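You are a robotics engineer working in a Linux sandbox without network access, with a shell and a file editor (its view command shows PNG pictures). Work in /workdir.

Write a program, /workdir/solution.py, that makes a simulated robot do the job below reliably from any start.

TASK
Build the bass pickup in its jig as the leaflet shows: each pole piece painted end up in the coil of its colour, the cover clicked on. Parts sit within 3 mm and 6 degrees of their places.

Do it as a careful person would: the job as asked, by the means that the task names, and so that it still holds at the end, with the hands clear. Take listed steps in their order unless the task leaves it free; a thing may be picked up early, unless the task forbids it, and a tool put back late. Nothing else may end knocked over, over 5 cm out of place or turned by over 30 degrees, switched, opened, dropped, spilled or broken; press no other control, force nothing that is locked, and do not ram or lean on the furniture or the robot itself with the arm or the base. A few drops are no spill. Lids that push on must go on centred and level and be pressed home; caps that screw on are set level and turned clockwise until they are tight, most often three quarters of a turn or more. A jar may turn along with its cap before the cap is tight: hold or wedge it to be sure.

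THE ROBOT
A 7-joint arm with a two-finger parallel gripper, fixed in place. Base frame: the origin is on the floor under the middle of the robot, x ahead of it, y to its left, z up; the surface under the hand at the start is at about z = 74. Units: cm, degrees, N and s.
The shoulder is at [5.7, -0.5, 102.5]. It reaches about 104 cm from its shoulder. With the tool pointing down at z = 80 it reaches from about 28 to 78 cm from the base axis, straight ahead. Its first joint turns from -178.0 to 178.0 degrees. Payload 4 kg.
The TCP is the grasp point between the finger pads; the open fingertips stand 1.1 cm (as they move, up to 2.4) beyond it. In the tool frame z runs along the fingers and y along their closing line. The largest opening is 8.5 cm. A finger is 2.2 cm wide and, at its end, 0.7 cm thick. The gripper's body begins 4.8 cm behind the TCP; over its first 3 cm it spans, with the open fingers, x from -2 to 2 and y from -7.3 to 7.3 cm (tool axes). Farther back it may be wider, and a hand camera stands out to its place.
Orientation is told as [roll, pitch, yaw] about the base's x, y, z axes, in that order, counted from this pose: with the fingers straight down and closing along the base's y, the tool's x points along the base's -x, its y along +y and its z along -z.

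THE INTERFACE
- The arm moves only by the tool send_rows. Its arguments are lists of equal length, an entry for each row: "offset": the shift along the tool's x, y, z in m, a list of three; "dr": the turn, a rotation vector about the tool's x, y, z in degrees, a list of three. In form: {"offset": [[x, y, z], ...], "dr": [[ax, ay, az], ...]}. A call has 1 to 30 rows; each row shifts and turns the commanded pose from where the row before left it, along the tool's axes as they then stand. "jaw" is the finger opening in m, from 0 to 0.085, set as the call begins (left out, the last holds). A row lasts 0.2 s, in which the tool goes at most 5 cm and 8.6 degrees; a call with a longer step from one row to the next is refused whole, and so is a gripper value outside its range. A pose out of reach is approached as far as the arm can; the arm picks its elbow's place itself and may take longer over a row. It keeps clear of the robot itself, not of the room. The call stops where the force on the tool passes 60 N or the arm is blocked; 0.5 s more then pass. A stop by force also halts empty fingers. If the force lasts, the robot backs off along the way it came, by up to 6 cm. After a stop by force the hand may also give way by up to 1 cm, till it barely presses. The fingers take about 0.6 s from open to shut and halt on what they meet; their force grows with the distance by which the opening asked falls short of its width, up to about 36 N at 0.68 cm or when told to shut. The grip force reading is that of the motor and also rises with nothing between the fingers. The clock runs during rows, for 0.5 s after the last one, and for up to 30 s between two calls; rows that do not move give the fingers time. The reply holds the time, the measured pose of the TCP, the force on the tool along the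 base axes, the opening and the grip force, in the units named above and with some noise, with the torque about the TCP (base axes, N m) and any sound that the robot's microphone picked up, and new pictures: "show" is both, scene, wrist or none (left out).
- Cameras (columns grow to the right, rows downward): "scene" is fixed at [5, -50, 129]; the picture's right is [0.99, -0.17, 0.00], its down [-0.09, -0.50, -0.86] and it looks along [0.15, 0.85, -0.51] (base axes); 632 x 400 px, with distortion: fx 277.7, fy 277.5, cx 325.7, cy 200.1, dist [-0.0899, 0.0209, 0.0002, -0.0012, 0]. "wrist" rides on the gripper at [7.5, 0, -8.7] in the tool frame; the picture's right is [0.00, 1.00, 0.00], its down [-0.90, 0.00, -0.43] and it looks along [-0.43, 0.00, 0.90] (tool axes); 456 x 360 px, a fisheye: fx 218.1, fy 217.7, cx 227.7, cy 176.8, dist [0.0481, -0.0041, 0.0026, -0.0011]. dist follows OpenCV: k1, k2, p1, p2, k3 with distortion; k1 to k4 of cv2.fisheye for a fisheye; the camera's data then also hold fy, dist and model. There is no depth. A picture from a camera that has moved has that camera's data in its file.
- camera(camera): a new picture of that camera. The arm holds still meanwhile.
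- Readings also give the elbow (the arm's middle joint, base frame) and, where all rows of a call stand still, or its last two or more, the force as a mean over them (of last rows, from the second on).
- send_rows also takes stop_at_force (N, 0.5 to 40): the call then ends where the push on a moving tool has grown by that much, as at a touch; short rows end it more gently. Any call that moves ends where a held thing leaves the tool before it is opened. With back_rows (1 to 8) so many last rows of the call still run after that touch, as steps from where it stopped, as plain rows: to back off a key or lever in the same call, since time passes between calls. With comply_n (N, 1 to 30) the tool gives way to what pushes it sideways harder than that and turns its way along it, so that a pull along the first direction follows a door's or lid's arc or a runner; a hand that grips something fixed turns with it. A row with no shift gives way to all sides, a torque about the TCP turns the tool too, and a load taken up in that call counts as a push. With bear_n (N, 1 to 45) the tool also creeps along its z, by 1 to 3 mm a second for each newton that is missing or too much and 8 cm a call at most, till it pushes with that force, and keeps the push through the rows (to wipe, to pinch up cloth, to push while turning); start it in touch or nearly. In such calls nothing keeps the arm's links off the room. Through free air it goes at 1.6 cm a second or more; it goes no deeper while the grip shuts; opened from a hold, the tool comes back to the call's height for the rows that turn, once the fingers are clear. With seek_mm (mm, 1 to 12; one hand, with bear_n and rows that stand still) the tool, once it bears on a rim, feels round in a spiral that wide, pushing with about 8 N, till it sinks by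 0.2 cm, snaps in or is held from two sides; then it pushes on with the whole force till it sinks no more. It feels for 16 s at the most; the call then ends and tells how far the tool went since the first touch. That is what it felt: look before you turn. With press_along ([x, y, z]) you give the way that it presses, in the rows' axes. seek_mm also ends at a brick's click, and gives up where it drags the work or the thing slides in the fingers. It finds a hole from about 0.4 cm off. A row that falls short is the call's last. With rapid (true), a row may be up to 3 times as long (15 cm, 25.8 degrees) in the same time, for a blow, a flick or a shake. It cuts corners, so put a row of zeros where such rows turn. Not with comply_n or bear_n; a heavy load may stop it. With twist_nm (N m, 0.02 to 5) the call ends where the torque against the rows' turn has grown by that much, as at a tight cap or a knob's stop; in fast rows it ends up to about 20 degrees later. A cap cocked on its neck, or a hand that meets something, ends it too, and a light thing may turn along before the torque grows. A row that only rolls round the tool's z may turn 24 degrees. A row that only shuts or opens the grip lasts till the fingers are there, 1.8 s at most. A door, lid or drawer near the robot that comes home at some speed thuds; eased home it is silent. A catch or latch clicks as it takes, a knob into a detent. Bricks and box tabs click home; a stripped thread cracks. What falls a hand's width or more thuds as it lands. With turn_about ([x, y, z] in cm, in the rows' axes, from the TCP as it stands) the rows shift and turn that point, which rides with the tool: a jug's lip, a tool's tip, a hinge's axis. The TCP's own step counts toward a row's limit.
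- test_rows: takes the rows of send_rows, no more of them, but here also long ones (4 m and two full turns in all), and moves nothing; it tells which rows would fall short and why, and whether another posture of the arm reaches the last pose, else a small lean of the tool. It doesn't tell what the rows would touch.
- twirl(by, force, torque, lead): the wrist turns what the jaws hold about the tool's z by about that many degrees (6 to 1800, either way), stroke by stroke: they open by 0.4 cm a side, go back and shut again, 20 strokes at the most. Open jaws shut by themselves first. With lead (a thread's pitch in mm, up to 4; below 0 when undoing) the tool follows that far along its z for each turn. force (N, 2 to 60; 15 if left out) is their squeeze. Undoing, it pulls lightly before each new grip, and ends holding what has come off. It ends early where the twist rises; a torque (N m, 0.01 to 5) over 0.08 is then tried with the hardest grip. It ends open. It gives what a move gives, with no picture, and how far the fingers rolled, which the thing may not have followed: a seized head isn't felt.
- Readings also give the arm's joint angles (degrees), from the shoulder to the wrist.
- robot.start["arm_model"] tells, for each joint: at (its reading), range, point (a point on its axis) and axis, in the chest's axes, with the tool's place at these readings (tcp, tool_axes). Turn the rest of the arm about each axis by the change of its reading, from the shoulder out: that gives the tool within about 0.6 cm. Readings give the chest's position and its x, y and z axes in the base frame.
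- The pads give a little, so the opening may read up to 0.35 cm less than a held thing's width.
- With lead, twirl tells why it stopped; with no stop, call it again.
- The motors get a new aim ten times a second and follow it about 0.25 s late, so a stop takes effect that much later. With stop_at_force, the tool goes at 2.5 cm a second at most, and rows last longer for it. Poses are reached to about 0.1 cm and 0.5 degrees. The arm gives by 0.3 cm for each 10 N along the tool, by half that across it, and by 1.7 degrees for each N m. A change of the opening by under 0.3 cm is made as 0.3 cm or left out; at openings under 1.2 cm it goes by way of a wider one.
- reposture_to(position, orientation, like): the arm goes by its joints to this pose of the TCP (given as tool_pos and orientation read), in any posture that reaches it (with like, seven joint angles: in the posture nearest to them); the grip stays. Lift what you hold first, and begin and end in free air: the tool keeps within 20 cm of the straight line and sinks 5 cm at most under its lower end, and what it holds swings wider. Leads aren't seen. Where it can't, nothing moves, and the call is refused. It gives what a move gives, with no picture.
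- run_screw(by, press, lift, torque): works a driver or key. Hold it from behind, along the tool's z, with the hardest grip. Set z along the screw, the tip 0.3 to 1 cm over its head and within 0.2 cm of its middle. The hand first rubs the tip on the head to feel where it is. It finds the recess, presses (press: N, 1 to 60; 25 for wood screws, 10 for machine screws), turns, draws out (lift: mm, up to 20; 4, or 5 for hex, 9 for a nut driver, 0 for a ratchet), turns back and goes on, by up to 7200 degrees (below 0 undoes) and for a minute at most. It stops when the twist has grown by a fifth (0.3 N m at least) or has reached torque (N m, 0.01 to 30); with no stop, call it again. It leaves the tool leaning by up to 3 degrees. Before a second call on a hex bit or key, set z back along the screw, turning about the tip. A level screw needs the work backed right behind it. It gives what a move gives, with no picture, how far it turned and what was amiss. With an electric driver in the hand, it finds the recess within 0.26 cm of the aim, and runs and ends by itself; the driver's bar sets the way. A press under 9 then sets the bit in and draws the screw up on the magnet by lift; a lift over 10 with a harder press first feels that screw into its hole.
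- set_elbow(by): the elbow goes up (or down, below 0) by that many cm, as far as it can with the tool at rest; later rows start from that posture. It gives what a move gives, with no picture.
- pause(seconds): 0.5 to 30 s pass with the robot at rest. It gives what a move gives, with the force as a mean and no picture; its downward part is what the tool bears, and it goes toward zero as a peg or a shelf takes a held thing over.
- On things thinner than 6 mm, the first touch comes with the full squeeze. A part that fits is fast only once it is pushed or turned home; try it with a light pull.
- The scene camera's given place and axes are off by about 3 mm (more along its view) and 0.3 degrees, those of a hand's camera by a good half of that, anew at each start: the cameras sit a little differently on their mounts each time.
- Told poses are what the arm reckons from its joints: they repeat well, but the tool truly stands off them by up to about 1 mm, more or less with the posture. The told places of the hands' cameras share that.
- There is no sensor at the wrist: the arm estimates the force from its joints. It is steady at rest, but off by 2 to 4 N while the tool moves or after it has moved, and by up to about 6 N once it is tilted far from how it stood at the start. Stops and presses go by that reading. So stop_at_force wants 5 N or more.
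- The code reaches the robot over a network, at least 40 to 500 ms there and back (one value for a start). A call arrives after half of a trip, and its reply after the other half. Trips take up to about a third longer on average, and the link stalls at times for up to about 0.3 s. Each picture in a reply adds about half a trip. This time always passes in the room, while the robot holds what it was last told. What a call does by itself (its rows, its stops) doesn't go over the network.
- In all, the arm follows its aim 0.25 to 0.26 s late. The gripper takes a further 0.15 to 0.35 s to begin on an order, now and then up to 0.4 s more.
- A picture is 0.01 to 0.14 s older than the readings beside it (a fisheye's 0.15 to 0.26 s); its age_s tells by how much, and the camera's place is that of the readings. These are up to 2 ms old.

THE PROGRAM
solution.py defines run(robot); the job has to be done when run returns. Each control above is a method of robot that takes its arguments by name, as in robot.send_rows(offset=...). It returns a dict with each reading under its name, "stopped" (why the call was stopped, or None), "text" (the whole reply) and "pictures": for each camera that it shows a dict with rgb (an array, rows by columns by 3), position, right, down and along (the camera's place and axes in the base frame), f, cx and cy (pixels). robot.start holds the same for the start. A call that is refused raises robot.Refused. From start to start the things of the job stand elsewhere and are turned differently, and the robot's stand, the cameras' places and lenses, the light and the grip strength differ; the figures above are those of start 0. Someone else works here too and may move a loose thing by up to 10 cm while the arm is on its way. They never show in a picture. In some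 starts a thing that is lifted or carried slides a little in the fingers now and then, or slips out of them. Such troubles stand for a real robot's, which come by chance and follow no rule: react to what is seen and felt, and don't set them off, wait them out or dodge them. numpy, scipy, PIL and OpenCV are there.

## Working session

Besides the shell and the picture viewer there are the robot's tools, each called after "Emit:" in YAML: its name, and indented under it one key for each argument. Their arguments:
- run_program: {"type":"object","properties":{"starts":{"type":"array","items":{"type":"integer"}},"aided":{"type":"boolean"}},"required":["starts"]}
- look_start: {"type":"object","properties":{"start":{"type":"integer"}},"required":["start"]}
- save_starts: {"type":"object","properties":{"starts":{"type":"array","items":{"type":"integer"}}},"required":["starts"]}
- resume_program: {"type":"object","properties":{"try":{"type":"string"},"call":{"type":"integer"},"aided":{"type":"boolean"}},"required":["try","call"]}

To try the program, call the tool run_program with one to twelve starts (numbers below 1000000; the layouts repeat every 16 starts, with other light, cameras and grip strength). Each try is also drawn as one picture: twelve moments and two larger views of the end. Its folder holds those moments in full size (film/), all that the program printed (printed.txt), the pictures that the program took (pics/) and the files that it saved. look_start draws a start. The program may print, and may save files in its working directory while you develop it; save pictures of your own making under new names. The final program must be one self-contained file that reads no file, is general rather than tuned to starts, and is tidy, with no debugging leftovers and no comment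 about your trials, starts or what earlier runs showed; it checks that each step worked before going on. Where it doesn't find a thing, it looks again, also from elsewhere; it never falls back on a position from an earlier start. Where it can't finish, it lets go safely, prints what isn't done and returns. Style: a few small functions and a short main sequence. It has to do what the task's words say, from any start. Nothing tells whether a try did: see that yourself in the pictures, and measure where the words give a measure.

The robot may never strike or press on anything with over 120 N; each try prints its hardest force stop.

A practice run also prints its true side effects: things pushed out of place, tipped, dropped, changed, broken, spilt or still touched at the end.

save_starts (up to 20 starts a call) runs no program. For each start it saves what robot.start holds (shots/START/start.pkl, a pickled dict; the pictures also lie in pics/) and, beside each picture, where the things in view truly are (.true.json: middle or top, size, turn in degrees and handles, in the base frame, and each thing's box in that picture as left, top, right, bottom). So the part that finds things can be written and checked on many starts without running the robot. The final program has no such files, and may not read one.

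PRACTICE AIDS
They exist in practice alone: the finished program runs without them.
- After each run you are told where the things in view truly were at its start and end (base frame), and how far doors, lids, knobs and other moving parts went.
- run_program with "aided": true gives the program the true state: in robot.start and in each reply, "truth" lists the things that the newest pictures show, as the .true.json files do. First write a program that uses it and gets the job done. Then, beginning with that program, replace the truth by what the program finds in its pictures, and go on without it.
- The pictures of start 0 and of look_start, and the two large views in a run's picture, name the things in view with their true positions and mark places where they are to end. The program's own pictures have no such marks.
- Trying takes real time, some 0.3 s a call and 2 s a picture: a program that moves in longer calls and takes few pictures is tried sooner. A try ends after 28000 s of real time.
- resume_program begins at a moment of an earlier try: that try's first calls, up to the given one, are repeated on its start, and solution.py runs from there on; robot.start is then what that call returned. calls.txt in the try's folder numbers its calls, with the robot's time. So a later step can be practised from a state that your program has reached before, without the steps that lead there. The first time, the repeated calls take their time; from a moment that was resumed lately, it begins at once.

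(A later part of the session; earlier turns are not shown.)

View /tmp/m_wrist.png

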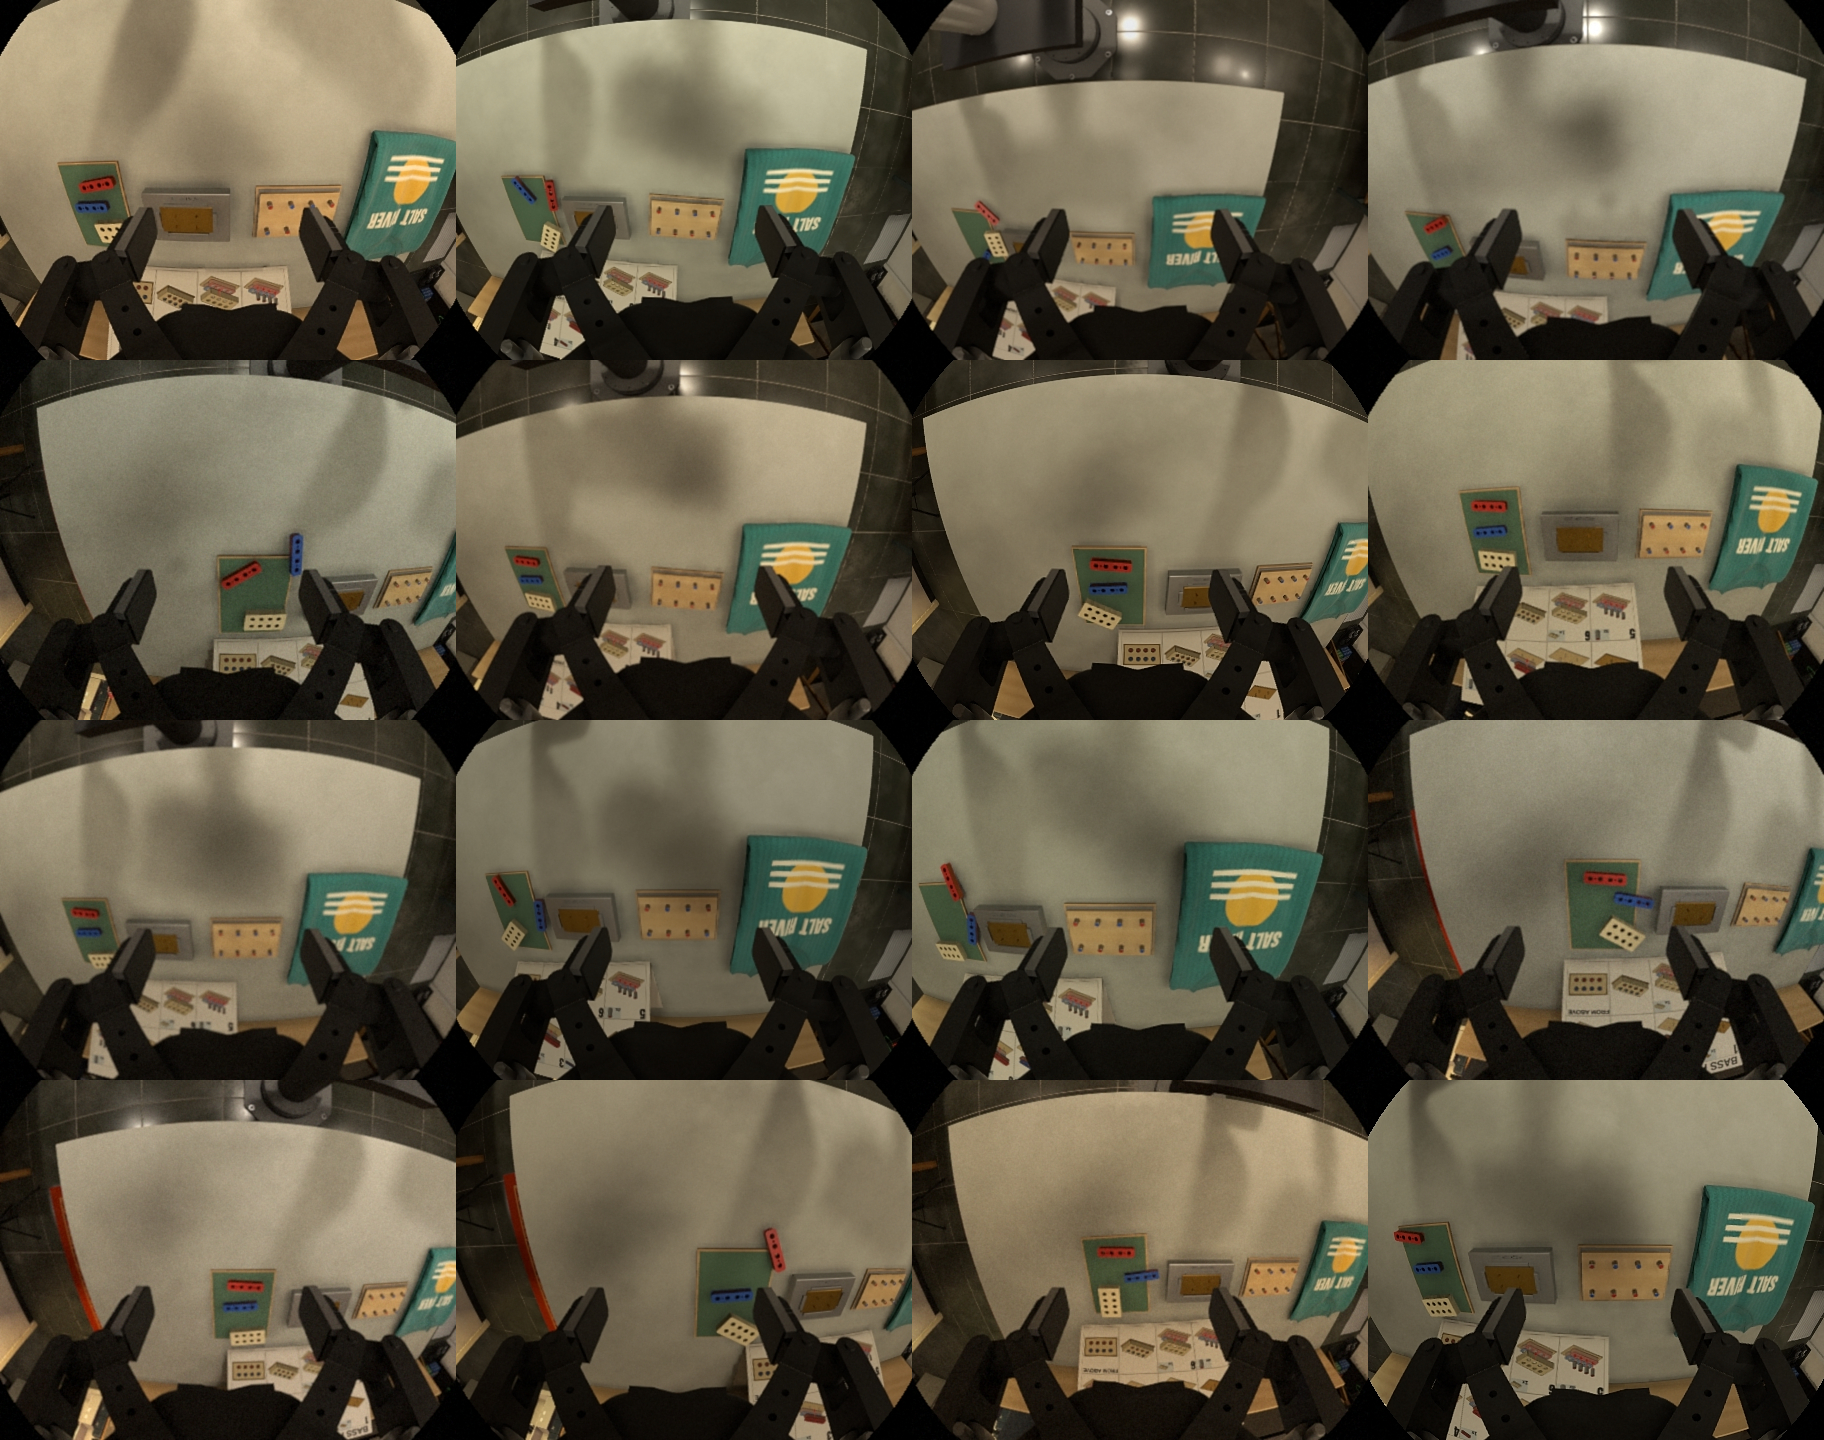

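View /tmp/m_scene.png

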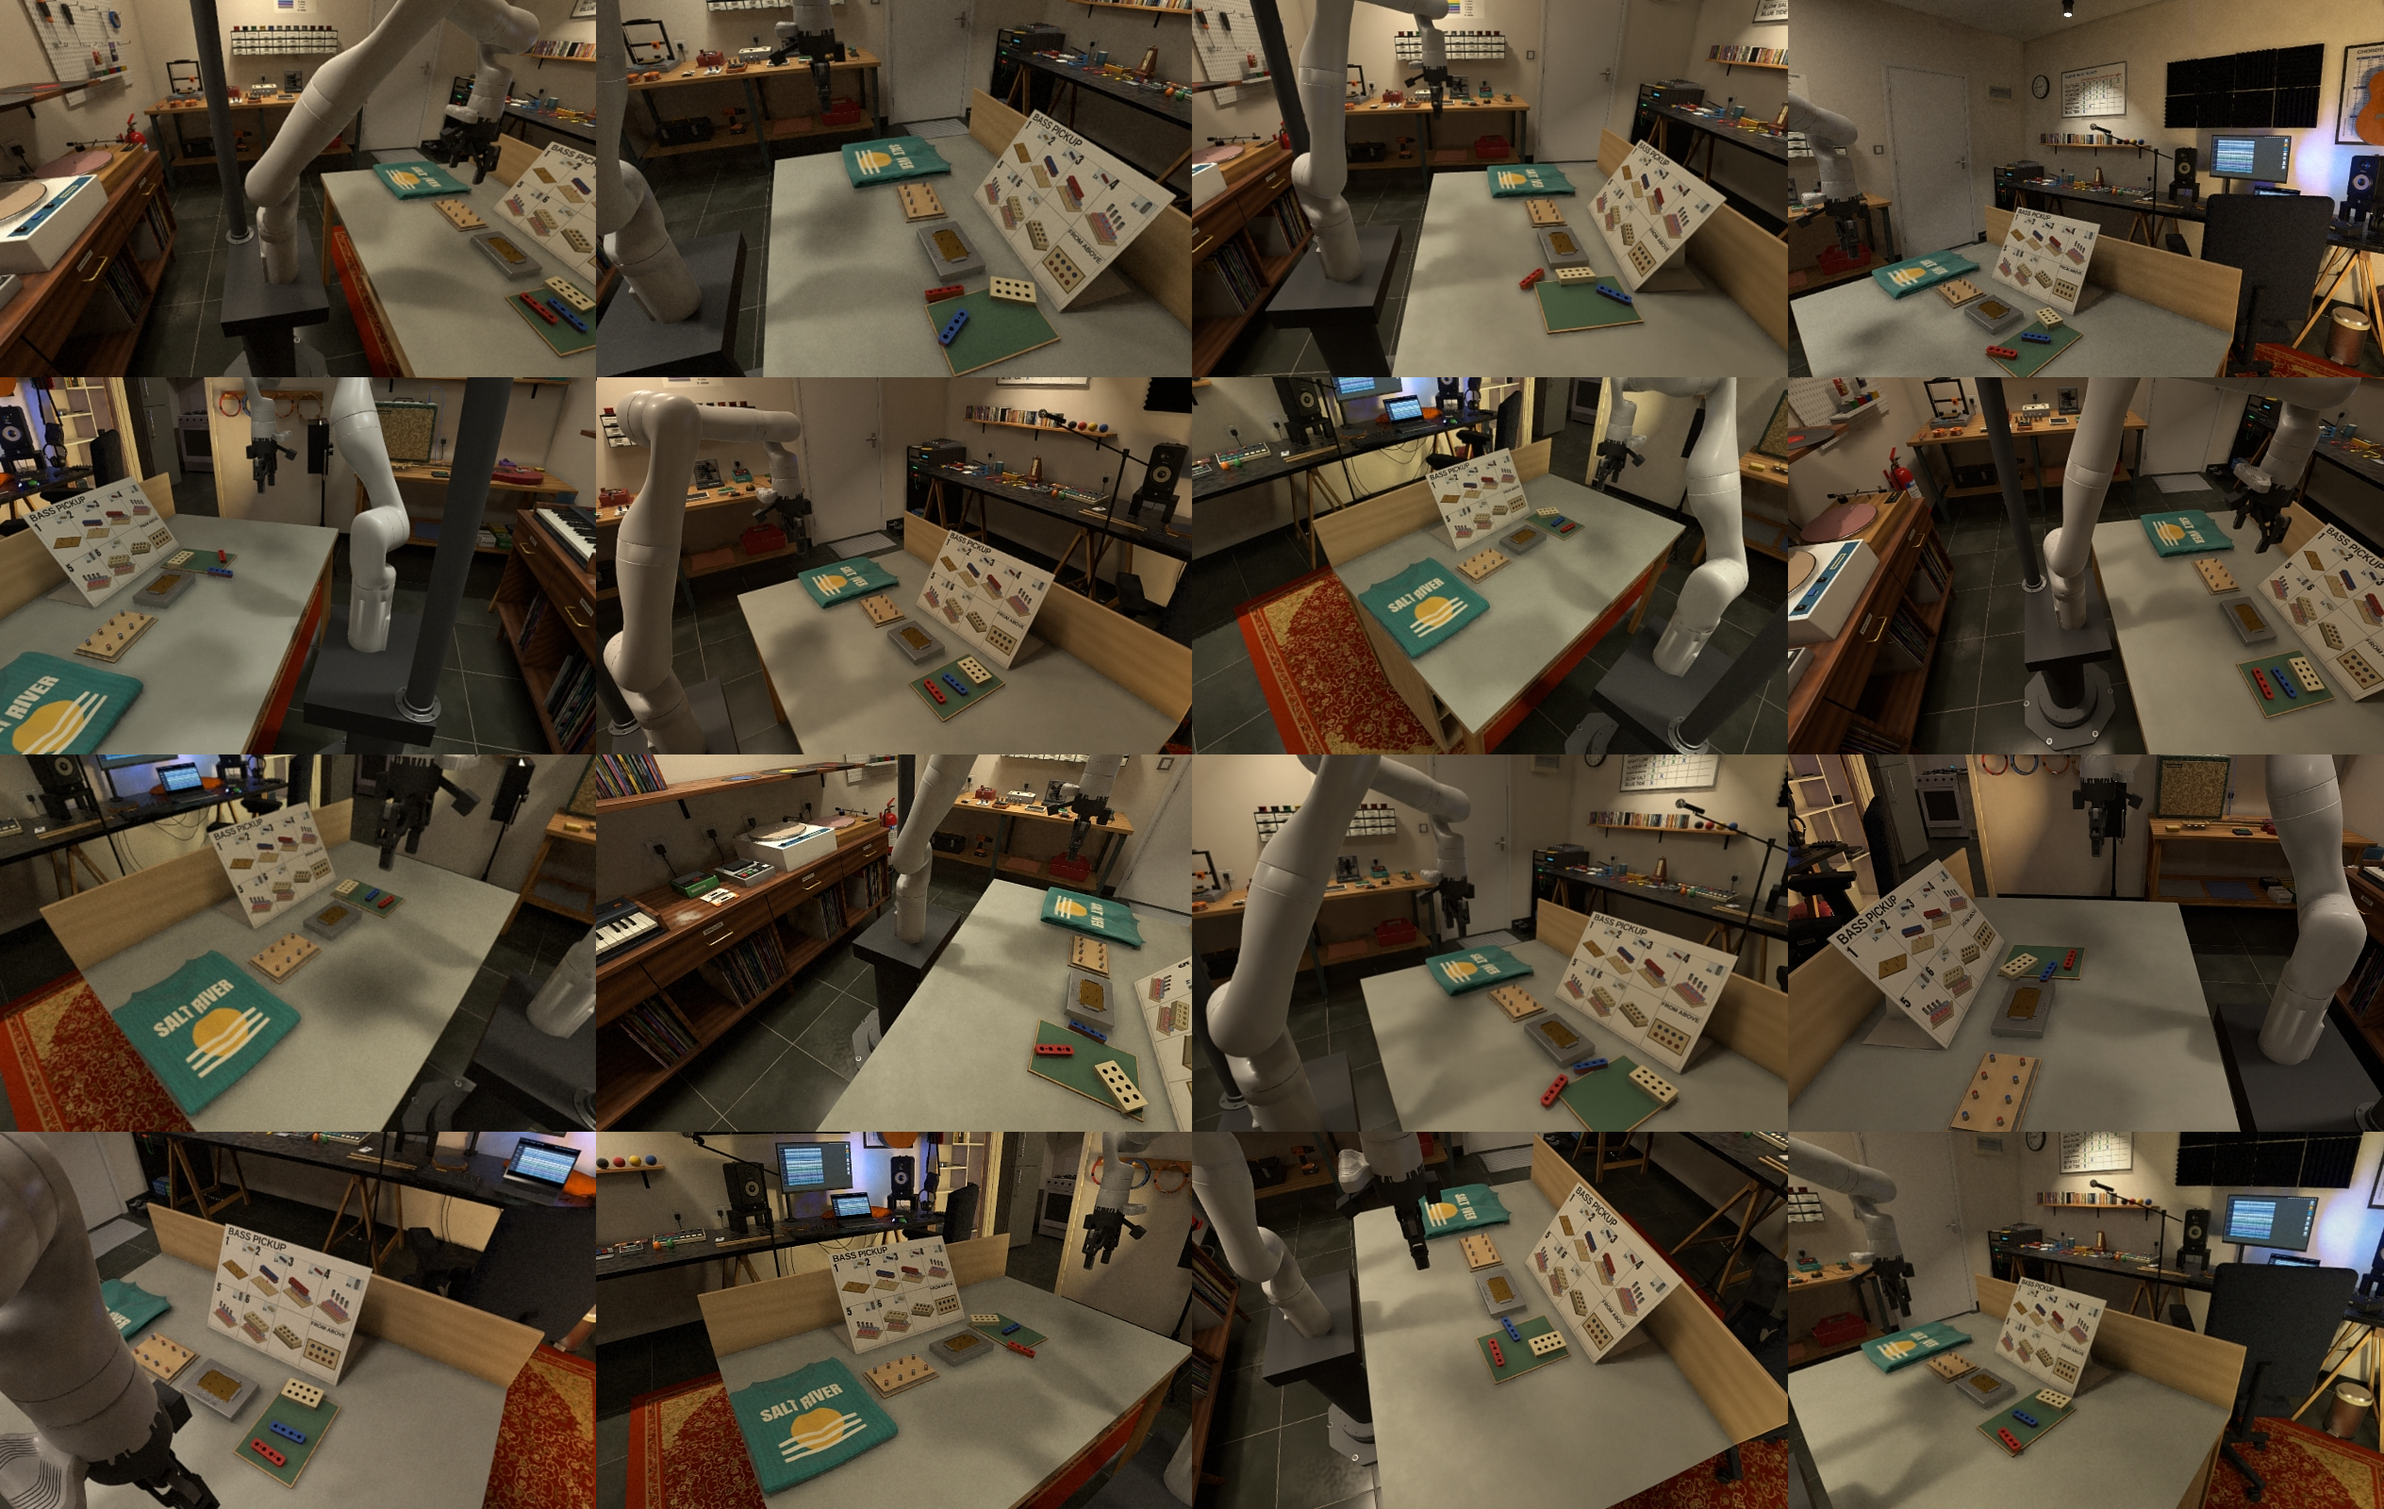

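```bash
cd /workdir; python3 -c "
import json,pickle
for s in range(9,16):
    d={}
    st=pickle.load(open(f'shots/{s}/start.pkl','rb'))
    print('---',s,st['tool_pos'],st['orientation'],st['joint angles'], st['chest position'], st['pictures']['scene']['position'], st['pictures']['wrist']['position'],st['pictures']['wrist']['f'])
    for c in ['wrist','scene']:
        for t in json.load(open(f'shots/{s}/pics/000_{c}.true.json'))['things']:
            d[(t['name'],tuple(t.get('centre',[])))]=t
    for k in sorted(d): 
        t=d[k]
        if 'size' in t: print('  ',t['name'],t['centre'],t['size'],t['yaw'],t['tilt'],t['foot_top_z'])
        else: print('  ',t)
for s in range(16):
    p=pickle.load(open(f'shots/{s}/start.pkl','rb'))['pictures']['wrist']
    print(p['f'],p['fy'],p['cx'],p['cy'],p['dist'],p['right'],p['along'])
"
```

```text
--- 9 [45.26, 20.07, 104.72] [0.0, -0.1, 0.0] [1.8, 22.6, -37.5, 82.9, 13.9, 79.0, 140.3] [-0.0, -0.0, 102.5] [ 40. -65. 129.] [ 37.74  20.12 113.45] 218.1
   blue pickup coil [60.9, -13.7, 75.2] [8.2, 2.1, 1.4] -10.0 17 [74.0, 76.4]
   blue tipped pole piece [64.0, 13.0, 75.8] [1.0, 1.0, 2.1] -90.0 0 [74.8, 76.9]
   pickup base plate [61.0, -2.0, 77.2] [9.6, 5.6, 1.3] -90.0 0 [76.6, 77.9]
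   pickup cover [67.1, -24.9, 75.6] [9.1, 5.1, 1.7] -49.0 0 [74.8, 76.5]
   pickup jig [61.0, -2.0, 75.6] [16.0, 11.0, 3.3] -90.0 0 [74.0, 77.3]
   pole rack [61.0, 19.0, 74.7] [17.0, 12.0, 1.5] -90.0 0 [74.0, 75.5]
   red pickup coil [54.2, -22.8, 75.5] [8.2, 2.1, 1.4] 26.0 0 [74.8, 76.2]
   {'name': 't-shirt', 'centre': [59.8, 45.5, 75.1], 'corners': [[76.2, 31.4, 75.2], [76.0, 59.7, 75.0], [44.1, 59.3, 76.6], [43.9, 31.8, 74.7]], 'top_z': 77.3, 'own_corners': [[75.5, 50.0, 74.9], [75.5, 40.8, 75.0], [65.3, 35.5, 75.0], [65.3, 55.6, 75.0]], 'lies_open': 0.29, 'neck': [78.1, 45.5, 74.2], 'box': [471, 140, 583, 205]}
--- 10 [49.61, 24.4, 100.26] [0.0, 0.0, 0.0] [16.2, 29.7, -21.4, 77.1, 10.8, 75.1, 142.2] [0.0, 0.01, 102.48] [ 22. -50. 129.] [ 42.09  24.43 108.99] 218.1
   blue pickup coil [66.4, -13.6, 75.2] [8.2, 2.1, 1.4] 160.0 13 [74.0, 76.4]
   pickup base plate [66.0, -2.0, 77.2] [9.6, 5.6, 1.3] -90.0 0 [76.6, 77.9]
   pickup cover [73.7, -25.1, 75.6] [9.1, 5.1, 1.7] -87.0 0 [74.8, 76.5]
   pickup jig [66.0, -2.0, 75.6] [16.0, 11.0, 3.3] -90.0 0 [74.0, 77.3]
   pole rack [66.0, 19.0, 74.7] [17.0, 12.0, 1.5] -90.0 0 [74.0, 75.5]
   red pickup coil [54.7, -15.0, 75.4] [8.2, 2.1, 1.4] -161.0 10 [74.0, 76.7]
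   {'name': 't-shirt', 'centre': [64.8, 45.5, 75.1], 'corners': [[81.2, 31.4, 75.2], [81.0, 59.7, 75.0], [49.1, 59.3, 76.6], [48.9, 31.8, 74.7]], 'top_z': 77.3, 'own_corners': [[80.5, 50.0, 74.9], [80.5, 40.8, 75.0], [70.3, 35.5, 75.0], [70.3, 55.6, 75.0]], 'lies_open': 0.29, 'neck': [83.1, 45.5, 74.2], 'box': [248, 202, 362, 257]}
--- 11 [45.9, -28.35, 106.48] [0.0, 0.0, 0.0] [-19.4, 25.7, 26.9, 71.8, -11.3, 85.1, -135.0] [0.01, 0.01, 102.48] [ 40.  50. 129.] [ 38.33 -28.36 115.21] 218.1
   blue pickup coil [58.3, -20.5, 75.5] [8.2, 2.1, 1.4] -101.0 0 [74.8, 76.2]
   blue tipped pole piece [57.7, 12.7, 75.8] [1.0, 1.0, 2.1] -93.0 0 [74.8, 76.9]
   blue tipped pole piece [57.9, 16.7, 75.8] [1.0, 1.0, 2.1] -93.0 0 [74.8, 76.9]
   blue tipped pole piece [63.5, 8.4, 75.8] [1.0, 1.0, 2.1] -93.0 0 [74.8, 76.9]
   blue tipped pole piece [64.1, 20.4, 75.8] [1.0, 1.0, 2.1] -93.0 0 [74.8, 76.9]
   coil board [61.0, -27.0, 74.4] [15.0, 22.0, 0.8] -90.0 0 [74.0, 74.8]
   pickup base plate [61.0, -7.0, 77.2] [9.6, 5.6, 1.3] -90.0 0 [76.6, 77.9]
   pickup cover [66.6, -22.4, 75.6] [9.1, 5.1, 1.7] -123.0 0 [74.8, 76.5]
   pickup jig [61.0, -7.0, 75.6] [16.0, 11.0, 3.3] -90.0 0 [74.0, 77.3]
   red pickup coil [53.5, -26.5, 75.5] [8.2, 2.1, 1.4] -94.0 0 [74.8, 76.2]
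   red tipped pole piece [57.5, 8.7, 75.8] [1.0, 1.0, 2.1] -93.0 0 [74.8, 76.9]
   red tipped pole piece [58.1, 20.7, 75.8] [1.0, 1.0, 2.1] -93.0 0 [74.8, 76.9]
   red tipped pole piece [63.7, 12.4, 75.8] [1.0, 1.0, 2.1] -93.0 0 [74.8, 76.9]
   red tipped pole piece [63.9, 16.4, 75.8] [1.0, 1.0, 2.1] -93.0 0 [74.8, 76.9]
--- 12 [43.65, -30.69, 108.45] [0.0, 0.0, 0.0] [-25.7, 24.5, 22.7, 69.3, -9.2, 87.9, -133.1] [0.01, 0.01, 102.46] [ 40. -50. 145.] [ 36.12 -30.71 117.15] 218.1
   blue pickup coil [69.5, -27.5, 75.5] [8.2, 2.1, 1.4] -86.0 0 [74.8, 76.2]
   blue tipped pole piece [68.0, 12.0, 75.8] [1.0, 1.0, 2.1] -90.0 0 [74.8, 76.9]
   blue tipped pole piece [68.0, 16.0, 75.8] [1.0, 1.0, 2.1] -90.0 0 [74.8, 76.9]
   blue tipped pole piece [74.0, 8.0, 75.8] [1.0, 1.0, 2.1] -90.0 0 [74.8, 76.9]
   blue tipped pole piece [74.0, 20.0, 75.8] [1.0, 1.0, 2.1] -90.0 0 [74.8, 76.9]
   coil board [71.0, -27.0, 74.4] [15.0, 22.0, 0.8] -90.0 0 [74.0, 74.8]
   pickup cover [79.8, -25.2, 75.6] [9.1, 5.1, 1.7] 95.0 0 [74.8, 76.5]
   red pickup coil [63.5, -26.5, 75.5] [8.2, 2.1, 1.4] -94.0 0 [74.8, 76.2]
   red tipped pole piece [68.0, 8.0, 75.8] [1.0, 1.0, 2.1] -90.0 0 [74.8, 76.9]
   red tipped pole piece [68.0, 20.0, 75.8] [1.0, 1.0, 2.1] -90.0 0 [74.8, 76.9]
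   red tipped pole piece [74.0, 12.0, 75.8] [1.0, 1.0, 2.1] -90.0 0 [74.8, 76.9]
   red tipped pole piece [74.0, 16.0, 75.8] [1.0, 1.0, 2.1] -90.0 0 [74.8, 76.9]
--- 13 [47.15, -27.04, 101.27] [-0.1, -0.1, 0.0] [-15.9, 27.7, 28.4, 78.9, -13.2, 76.6, -135.4] [-0.01, 0.0, 102.47] [  5.  65. 129.] [ 39.63 -26.98 109.99] 218.1
   blue pickup coil [64.5, -17.5, 75.5] [8.2, 2.1, 1.4] -86.0 0 [74.8, 76.2]
   blue tipped pole piece [62.9, 22.7, 75.8] [1.0, 1.0, 2.1] -92.0 0 [74.8, 76.9]
   blue tipped pole piece [63.1, 26.7, 75.8] [1.0, 1.0, 2.1] -92.0 0 [74.8, 76.9]
   blue tipped pole piece [68.8, 18.5, 75.8] [1.0, 1.0, 2.1] -92.0 0 [74.8, 76.9]
   blue tipped pole piece [69.2, 30.5, 75.8] [1.0, 1.0, 2.1] -92.0 0 [74.8, 76.9]
   coil board [66.0, -17.0, 74.4] [15.0, 22.0, 0.8] -90.0 0 [74.0, 74.8]
   pickup base plate [66.0, 3.0, 77.2] [9.6, 5.6, 1.3] -90.0 0 [76.6, 77.9]
   pickup cover [73.9, -14.8, 75.6] [9.1, 5.1, 1.7] -124.0 0 [74.8, 76.5]
   pickup jig [66.0, 3.0, 75.6] [16.0, 11.0, 3.3] -90.0 0 [74.0, 77.3]
   red pickup coil [54.9, -10.4, 75.4] [8.2, 2.1, 1.4] -158.0 10 [74.0, 76.8]
   red tipped pole piece [62.8, 18.7, 75.8] [1.0, 1.0, 2.1] -92.0 0 [74.8, 76.9]
   red tipped pole piece [63.2, 30.7, 75.8] [1.0, 1.0, 2.1] -92.0 0 [74.8, 76.9]
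   red tipped pole piece [68.9, 22.5, 75.8] [1.0, 1.0, 2.1] -92.0 0 [74.8, 76.9]
   red tipped pole piece [69.1, 26.5, 75.8] [1.0, 1.0, 2.1] -92.0 0 [74.8, 76.9]
--- 14 [40.57, -21.64, 110.87] [0.0, 0.0, 0.0] [-6.9, 13.7, 33.8, 81.1, -7.6, 87.5, -139.8] [0.0, 0.02, 102.49] [ 40. -65. 145.] [ 33.03 -21.66 119.59] 218.1
   blue pickup coil [59.2, -21.2, 75.5] [8.2, 2.1, 1.4] 98.0 0 [74.8, 76.2]
   coil board [60.4, -26.9, 74.4] [15.0, 22.0, 0.8] -87.0 0 [74.0, 74.8]
   pickup base plate [61.0, -7.0, 77.2] [9.6, 5.6, 1.3] -90.0 0 [76.6, 77.9]
   pickup cover [66.8, -29.0, 75.6] [9.1, 5.1, 1.7] 1.0 0 [74.8, 76.5]
   pickup jig [61.0, -7.0, 75.6] [16.0, 11.0, 3.3] -90.0 0 [74.0, 77.3]
   red pickup coil [52.9, -26.8, 75.5] [8.2, 2.1, 1.4] -91.0 0 [74.8, 76.2]
--- 15 [48.14, 23.8, 100.84] [0.0, 0.0, 0.0] [11.1, 28.6, -29.6, 79.6, 14.2, 75.4, 138.7] [0.0, 0.01, 102.48] [ 22. -65. 129.] [ 40.61  23.77 109.57] 218.1
   blue pickup coil [59.5, -12.5, 75.5] [8.2, 2.1, 1.4] -86.0 0 [74.8, 76.2]
   pickup base plate [61.0, 8.0, 77.2] [9.6, 5.6, 1.3] -90.0 0 [76.6, 77.9]
   pickup cover [69.6, -12.9, 75.6] [9.1, 5.1, 1.7] 98.0 0 [74.8, 76.5]
   pickup jig [61.0, 8.0, 75.6] [16.0, 11.0, 3.3] -90.0 0 [74.0, 77.3]
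   pole rack [61.0, 29.0, 74.7] [17.0, 12.0, 1.5] -90.0 0 [74.0, 75.5]
   red pickup coil [52.2, -15.6, 75.5] [8.2, 2.1, 1.4] 82.0 0 [74.8, 76.2]
   red tipped pole piece [58.0, 35.0, 75.8] [1.0, 1.0, 2.1] -90.0 0 [74.8, 76.9]
   {'name': 't-shirt', 'centre': [59.8, 55.5, 75.1], 'corners': [[76.2, 41.4, 75.2], [76.0, 69.7, 75.0], [44.1, 69.3, 76.6], [43.9, 41.8, 74.7]], 'top_z': 77.3, 'own_corners': [[75.5, 60.0, 74.9], [75.5, 50.8, 75.0], [65.3, 45.5, 75.0], [65.3, 65.6, 75.0]], 'lies_open': 0.29, 'neck': [78.1, 55.5, 74.2], 'box': [77, 201, 196, 257]}
218.1 217.7 227.7 176.8 [ 0.0481 -0.0041  0.0026 -0.0011] [ 2.1e-03  1.0e+00 -1.0e-04] [ 0.4302 -0.001  -0.9028]
218.1 217.7 227.7 176.8 [ 0.0481 -0.0041  0.0026 -0.0011] [-7.0e-04  1.0e+00  1.5e-03] [ 0.4302  0.0017 -0.9027]
218.1 217.7 227.7 176.8 [ 0.0481 -0.0041  0.0026 -0.0011] [3.e-04 1.e+00 5.e-04] [ 4.317e-01  3.000e-04 -9.020e-01]
218.1 217.7 227.7 176.8 [ 0.0481 -0.0041  0.0026 -0.0011] [3.3e-03 1.0e+00 1.0e-04] [ 0.4314 -0.0013 -0.9022]
218.1 217.7 227.7 176.8 [ 0.0481 -0.0041  0.0026 -0.0011] [ 9.e-04  1.e+00 -5.e-04] [ 4.311e-01 -7.000e-04 -9.022e-01]
218.1 217.7 227.7 176.8 [ 0.0481 -0.0041  0.0026 -0.0011] [-2.e-04  1.e+00  4.e-04] [ 4.311e-01  5.000e-04 -9.023e-01]
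218.1 217.7 227.7 176.8 [ 0.0481 -0.0041  0.0026 -0.0011] [ 0.0023  1.     -0.0025] [ 0.4324 -0.0032 -0.9017]
218.1 217.7 227.7 176.8 [ 0.0481 -0.0041  0.0026 -0.0011] [-0.0011  1.     -0.0011] [ 4.301e-01 -6.000e-04 -9.028e-01]
218.1 217.7 227.7 176.8 [ 0.0481 -0.0041  0.0026 -0.0011] [ 1.5e-03  1.0e+00 -9.0e-04] [ 0.4295 -0.0015 -0.903 ]
218.1 217.7 227.7 176.8 [ 0.0481 -0.0041  0.0026 -0.0011] [-7.0e-04  1.0e+00 -1.1e-03] [ 4.337e-01 -6.000e-04 -9.010e-01]
218.1 217.7 227.7 176.8 [ 0.0481 -0.0041  0.0026 -0.0011] [-4.e-04  1.e+00  1.e-03] [ 0.4314  0.0011 -0.9022]
218.1 217.7 227.7 176.8 [ 0.0481 -0.0041  0.0026 -0.0011] [-3.2e-03  1.0e+00 -3.0e-04] [ 0.43    0.0011 -0.9028]
218.1 217.7 227.7 176.8 [ 0.0481 -0.0041  0.0026 -0.0011] [0.0014 1.     0.0011] [ 4.316e-01  4.000e-04 -9.021e-01]
218.1 217.7 227.7 176.8 [ 0.0481 -0.0041  0.0026 -0.0011] [-2.2e-03  1.0e+00 -9.0e-04] [ 4.313e-01  1.000e-04 -9.022e-01]
218.1 217.7 227.7 176.8 [ 0.0481 -0.0041  0.0026 -0.0011] [-6.e-04  1.e+00  8.e-04] [ 0.4298  0.001  -0.9029]
218.1 217.7 227.7 176.8 [ 0.0481 -0.0041  0.0026 -0.0011] [7.0e-04 1.0e+00 1.7e-03] [ 0.4314  0.0012 -0.9021]
```

Emit:
look_start:
  start: 1

```text
time: 0.0
tool_pos: [42.97, 19.15, 107.01]
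orientation: [0.1, -0.1, 0.0]
ft_force: [0.0, 0.0, 0.0]
moment: [0.0, 0.0, 0.0]
width: 8.51
finger_force: 0.1
joint angles: [3.2, 17.5, -33.2, 84.1, 9.6, 81.0, 143.4]
elbow: [18.39, -0.0, 142.7]
chest position: [0.03, -0.01, 102.47]
chest axes: [[1.0, -0.0002, 0.0], [0.0002, 1.0, 0.0], [0.0, 0.0, 1.0]]
pictures: runs/002_start1/pics/000_scene.png, runs/002_start1/pics/000_wrist.png
```

```bash
cd /workdir; mkdir -p dev; cat > dev/base.py <<'EOF'
import numpy as np, cv2, pickle
from scipy.spatial.transform import Rotation as Rot
R0 = np.diag([-1., 1., -1.])
def rot(roll=0., pitch=0., yaw=0.):
    return Rot.from_euler('xyz', [roll, pitch, yaw], degrees=True).as_matrix() @ R0
class Arm:
    def __init__(s, robot):
        s.robot = robot; s.take(robot.start); s.p = s.pos.copy(); s.R = s.rot.copy(); s.log=[]
    def take(s, r):
        s.r = r; s.pos = np.array(r['tool_pos']); s.rot = rot(*r['orientation'])
    def go(s, p, R=None, step=4., turn=8., still=0, **kw):
        R = s.R if R is None else R
        p = np.array(p, float)
        rv = Rot.from_matrix(s.R.T @ R).as_rotvec(degrees=True)
        n = max(1, int(np.ceil(max(np.linalg.norm(p - s.p) / step, np.linalg.norm(rv) / turn))))
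        d = (p - s.p) / n
        off, dr = [], []
        Rk = s.R.copy()
        for i in range(n):
            off.append((Rk.T @ d / 100).tolist()); dr.append((rv / n).tolist())
            Rk = Rk @ Rot.from_rotvec(rv / n, degrees=True).as_matrix()
        off += [[0,0,0]]*still; dr += [[0,0,0]]*still
        while off:
            k = dict(kw)
            if len(off) > 30: k.pop('show', None)
            r = s.robot.send_rows(offset=off[:30], dr=dr[:30], **k)
            off, dr = off[30:], dr[30:]
            s.take(r)
            if r['stopped']: break
        s.p, s.R = p, R
        if r['stopped']: s.p, s.R = s.pos.copy(), s.rot.copy()
        print('go', np.round(p,2), '->', r['tool_pos'], r['orientation'], r['ft_force'], r['width'], r['finger_force'], r['stopped'], r['time'])
        s.log.append(r)
        return r
EOF
cat dev/base.py > solution.py; cat >> solution.py <<'EOF'
def run(robot):
    a = Arm(robot)
    T = {t['name']: t for t in robot.start['truth']}
    J = np.array(T['pickup jig']['centre'])
    print(robot.start['truth'])
    r=a.go([J[0]-8, J[1], 103], rot(0,-40,0), still=2, show='both'); print(r['text'])
    a.go([J[0]+3, J[1]+9, 100], rot(0,-40,0), still=2, show='wrist')
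    a.go([J[0]+3, J[1]-9, 100], rot(0,-40,0), still=2, show='wrist')
    a.go([J[0]+8, J[1]+13, 93], rot(0,-40,0), still=2, show='wrist')
    a.go([J[0]+8, J[1], 93], rot(0,-40,0), still=2, show='wrist')
    a.go([J[0]+8, J[1]-13, 93], rot(0,-40,0), still=2, show='wrist')
    a.go([J[0]+4, J[1]+13, 85], rot(0,-40,0), still=2, show='wrist')
    a.go([J[0]+4, J[1], 85], rot(0,-40,0), still=2, show='wrist')
    a.go([J[0]+4, J[1]-13, 85], rot(0,-40,0), still=2, show='wrist')
    a.go([J[0]+1, J[1]-20, 88], rot(0,0,0), still=2, show='wrist')
    a.go([J[0]+1, J[1]-20, 81], rot(0,0,0), still=2, show='wrist')
    a.go([J[0]+1, J[1], 88], rot(0,0,0), still=2, show='wrist')
    a.go([J[0]+1, J[1], 81], rot(0,0,0), still=2, show='wrist')
    a.go([J[0]+1, J[1], 81], rot(0,0,0), still=4, jaw=0.02, show='wrist')
    a.go([J[0]+1, J[1], 81], rot(0,0,0), still=4, jaw=0.0, show='wrist')
    a.go([J[0]+1, J[1]+21, 88], rot(0,0,0), still=2, jaw=0.085, show='wrist')
    a.go([J[0]+1, J[1]+21, 80], rot(0,0,0), still=2, show='wrist')
    a.go([J[0]-10, J[1]+21, 85], rot(0,0,0), still=2)
    a.go([J[0]-7, J[1]+21, 79], rot(0,-35,0), still=2, show='wrist')
    a.go([J[0]-7, J[1], 80], rot(0,-35,0), still=2, show='wrist')
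    a.go([J[0]-12, J[1]-20, 80], rot(0,-35,0), still=2, show='wrist')
    pickle.dump(a.log, open('log.pkl','wb'))
EOF
```

```text
(no output)
```

Emit:
run_program:
  starts: [7]
  aided: true

```text
start 7: the program ran to its end; ended at 44 s after 21 calls; force stops 0; side effects: none; picture: runs/003_start7/film.png
truly, at the start (base frame, cm): red pickup coil middle [53.5, -31.5, 75.5], turned -94.0 degrees; blue pickup coil middle [59.5, -32.5, 75.5], turned -86.0 degrees; pickup cover middle [67.0, -32.0, 75.6], turned -95.0 degrees; pickup base plate middle [61.0, -12.0, 77.2], turned -90.0 degrees; pickup jig middle [61.0, -12.0, 75.6], turned -90.0 degrees; pole rack middle [61.0, 9.0, 74.7], turned -90.0 degrees; coil board middle [61.0, -32.0, 74.4], turned -90.0 degrees
truly, at the end (base frame, cm): red pickup coil middle [53.5, -31.5, 75.5], turned -94.0 degrees; red tipped pole piece middle [58.0, 3.0, 75.8], turned -90.0 degrees; red tipped pole piece middle [64.0, 11.0, 75.8], turned -90.0 degrees; red tipped pole piece middle [64.0, 7.0, 75.8], turned -90.0 degrees; blue pickup coil middle [59.5, -32.5, 75.5], turned -86.0 degrees; blue tipped pole piece middle [58.0, 11.0, 75.8], turned -90.0 degrees; blue tipped pole piece middle [58.0, 7.0, 75.8], turned -90.0 degrees; blue tipped pole piece middle [64.0, 15.0, 75.8], turned -90.0 degrees; blue tipped pole piece middle [64.0, 3.0, 75.8], turned -90.0 degrees; pickup cover middle [67.0, -32.0, 75.6], turned -95.0 degrees; coil board middle [61.0, -32.0, 74.4], turned -90.0 degrees; pickup base plate middle [61.0, -12.0, 77.2], turned -90.0 degrees; pickup jig middle [61.0, -12.0, 75.6], turned -90.0 degrees; pickup leaflet middle [84.8, -19.6, 87.3], turned -87.0 degrees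; pole rack middle [61.0, 9.0, 74.7], turned -90.0 degrees
, 74.8]}]
go [ 53. -12. 103.] -> [53.01, -12.05, 103.04] [0.0, -40.1, 0.0] [-0.1, 1.4, 1.4] 8.53 0.0 None 2.3
time: 2.3
tool_pos: [53.01, -12.05, 103.04]
orientation: [0.0, -40.1, 0.0]
ft_force: [-0.1, 1.4, 1.4]
mean force: [0.29, 0.99, 1.43]
moment: [-0.09, 0.03, -0.29]
width: 8.53
finger_force: 0.0
joint angles: [8.0, 4.8, 35.1, 120.3, -47.9, 26.3, -115.8]
elbow: [10.02, -0.11, 144.39]
joints allow a turn about the tool's z of: [60.0, -300.0]
chest position: [-0.0, 0.02, 102.48]
chest axes: [[1.0, 0.0, 0.0], [0.0, 1.0, 0.0], [0.0, 0.0, 1.0]]
go [ 64.  -3. 100.] -> [64.03, -2.99, 100.0] [0.0, -40.1, 0.0] [-0.1, 0.7, 0.1] 8.53 0.0 None 4.2
go [ 64. -21. 100.] -> [64.03, -21.01, 100.02] [0.0, -40.1, 0.0] [0.3, 1.5, -0.7] 8.53 0.1 None 6.2
go [69.  1. 93.] -> [68.95, 1.08, 93.0] [0.0, -40.1, 0.0] [0.1, 1.1, 0.6] 8.53 0.1 None 8.5
go [ 69. -12.  93.] -> [69.01, -11.98, 93.05] [0.0, -40.1, 0.0] [-0.5, 1.8, 1.0] 8.53 0.0 None 10.3
go [ 69. -25.  93.] -> [68.98, -24.99, 93.02] [0.0, -40.1, 0.0] [-0.6, 0.3, 0.6] 8.53 0.0 None 12.2
go [65.  1. 85.] -> [65.02, 0.98, 85.09] [0.0, -40.1, 0.0] [0.3, 1.0, -0.6] 8.53 0.2 None 15.1
go [ 65. -12.  85.] -> [64.98, -12.01, 85.03] [0.0, -40.1, 0.0] [0.6, 1.0, -0.1] 8.53 0.2 None 16.9
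go [ 65. -25.  85.] -> [64.99, -25.06, 85.0] [0.0, -40.1, 0.0] [0.1, 2.2, 0.5] 8.53 0.0 None 18.7
go [ 62. -32.  88.] -> [62.07, -32.04, 88.1] [-0.2, 0.0, 0.1] [0.1, 2.0, 0.2] 8.53 0.1 None 21.1
go [ 62. -32.  81.] -> [61.98, -31.98, 81.07] [-0.1, 0.0, 0.1] [0.5, 0.2, -0.5] 8.53 0.1 None 22.6
go [ 62. -12.  88.] -> [62.02, -12.03, 88.06] [-0.1, 0.0, 0.1] [1.1, 0.5, -0.3] 8.53 0.0 None 24.8
go [ 62. -12.  81.] -> [61.99, -12.01, 81.01] [-0.1, 0.0, 0.1] [0.2, 0.9, -0.1] 8.53 0.1 None 26.2
go [ 62. -12.  81.] -> [61.99, -12.01, 81.02] [-0.1, -0.1, 0.1] [0.2, 0.8, -0.1] 1.96 0.2 None 29.1
go [ 62. -12.  81.] -> [61.99, -12.01, 81.03] [-0.1, -0.1, 0.1] [0.1, 0.9, -0.1] 0.0 33.0 None 31.1
go [62.  9. 88.] -> [61.96, 8.97, 88.07] [0.0, -0.3, 0.0] [1.0, 0.4, -0.4] 8.53 0.0 None 33.4
go [62.  9. 80.] -> [62.02, 8.93, 80.08] [0.1, 0.0, 0.0] [0.3, 0.8, 0.8] 8.53 0.0 None 34.8
go [51.  9. 85.] -> [51.03, 8.97, 85.02] [0.1, 0.0, 0.0] [0.9, 1.8, -0.3] 8.53 0.0 None 36.6
go [54.  9. 79.] -> [53.97, 8.96, 79.1] [-0.3, -35.0, 0.0] [0.3, -0.5, -0.1] 8.53 0.1 None 39.6
go [ 54. -12.  80.] -> [54.03, -12.1, 80.09] [0.0, -35.0, 0.1] [0.4, 0.2, 0.2] 8.53 0.2 None 41.9
go [ 49. -32.  80.] -> [49.05, -32.04, 80.17] [0.0, -35.0, 0.1] [1.5, 0.7, -0.1] 8.53 0.1 None 44.1
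```

```bash
cd /workdir; ls runs/003_start7 runs/003_start7/pics; cat runs/003_start7/calls.txt | head -30; cat > dev/mont.py <<'EOF'
import sys
from PIL import Image, ImageDraw
def mont(files, out, cols=3, scale=1.0, flip=False, crop=None):
    ims=[Image.open(f).convert('RGB') for f in files]
    if crop: ims=[i.crop(crop) for i in ims]
    if flip: ims=[i.rotate(180) for i in ims]
    ims=[i.resize((int(i.width*scale),int(i.height*scale)),Image.LANCZOS) for i in ims]
    w=max(i.width for i in ims); h=max(i.height for i in ims)
    M=Image.new('RGB',(w*cols,h*((len(ims)+cols-1)//cols)))
    for k,im in enumerate(ims):
        ImageDraw.Draw(im).text((3,3),files[k].split('/')[-1],fill=(255,255,0))
        M.paste(im,((k%cols)*w,(k//cols)*h))
    M.save(out)
if __name__=='__main__':
    import argparse
    p=argparse.ArgumentParser(); p.add_argument('files',nargs='+'); p.add_argument('-o',default='/tmp/m.png'); p.add_argument('-c',type=int,default=3); p.add_argument('-s',type=float,default=1); p.add_argument('-f',action='store_true'); p.add_argument('-x',default=None)
    a=p.parse_args(); mont(a.files,a.o,a.c,a.s,a.f,tuple(map(int,a.x.split(','))) if a.x else None)
EOF
```

```text
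runs/003_start7:
calls.txt
film
film.png
log.pkl
pics
printed.txt
solution.py

runs/003_start7/pics:
000_scene.json
000_scene.png
000_wrist.json
000_wrist.png
001_scene.json
001_scene.png
001_wrist.json
001_wrist.png
002_wrist.json
002_wrist.png
003_wrist.json
003_wrist.png
004_wrist.json
004_wrist.png
006_wrist.json
006_wrist.png
007_wrist.json
007_wrist.png
008_wrist.json
008_wrist.png
010_wrist.json
010_wrist.png
011_wrist.json
011_wrist.png
012_wrist.json
012_wrist.png
014_wrist.json
014_wrist.png
015_wrist.json
015_wrist.png
016_wrist.json
016_wrist.png
018_wrist.json
018_wrist.png
019_wrist.json
019_wrist.png
020_wrist.json
020_wrist.png
022_wrist.json
022_wrist.png
024_wrist.json
024_wrist.png
026_wrist.json
026_wrist.png
027_wrist.json
027_wrist.png
1 2.3 s send_rows
2 4.2 s send_rows
3 6.2 s send_rows
4 8.5 s send_rows
5 10.3 s send_rows
6 12.2 s send_rows
7 15.1 s send_rows
8 16.9 s send_rows
9 18.7 s send_rows
10 21.1 s send_rows
11 22.6 s send_rows
12 24.8 s send_rows
13 26.2 s send_rows
14 29.1 s send_rows
15 31.1 s send_rows
16 33.4 s send_rows
17 34.8 s send_rows
18 36.6 s send_rows
19 39.6 s send_rows
20 41.9 s send_rows
21 44.1 s send_rows
```

```bash
cd /workdir/runs/003_start7/pics; python3 /workdir/dev/mont.py 001_wrist.png 002_wrist.png 003_wrist.png 004_wrist.png -c 2 -s 2 -f -o /tmp/m1.png;  python3 /workdir/dev/mont.py 006_wrist.png 007_wrist.png 008_wrist.png 010_wrist.png -c 2 -s 2 -f -o /tmp/m2.png
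```

```text
(no output)
```

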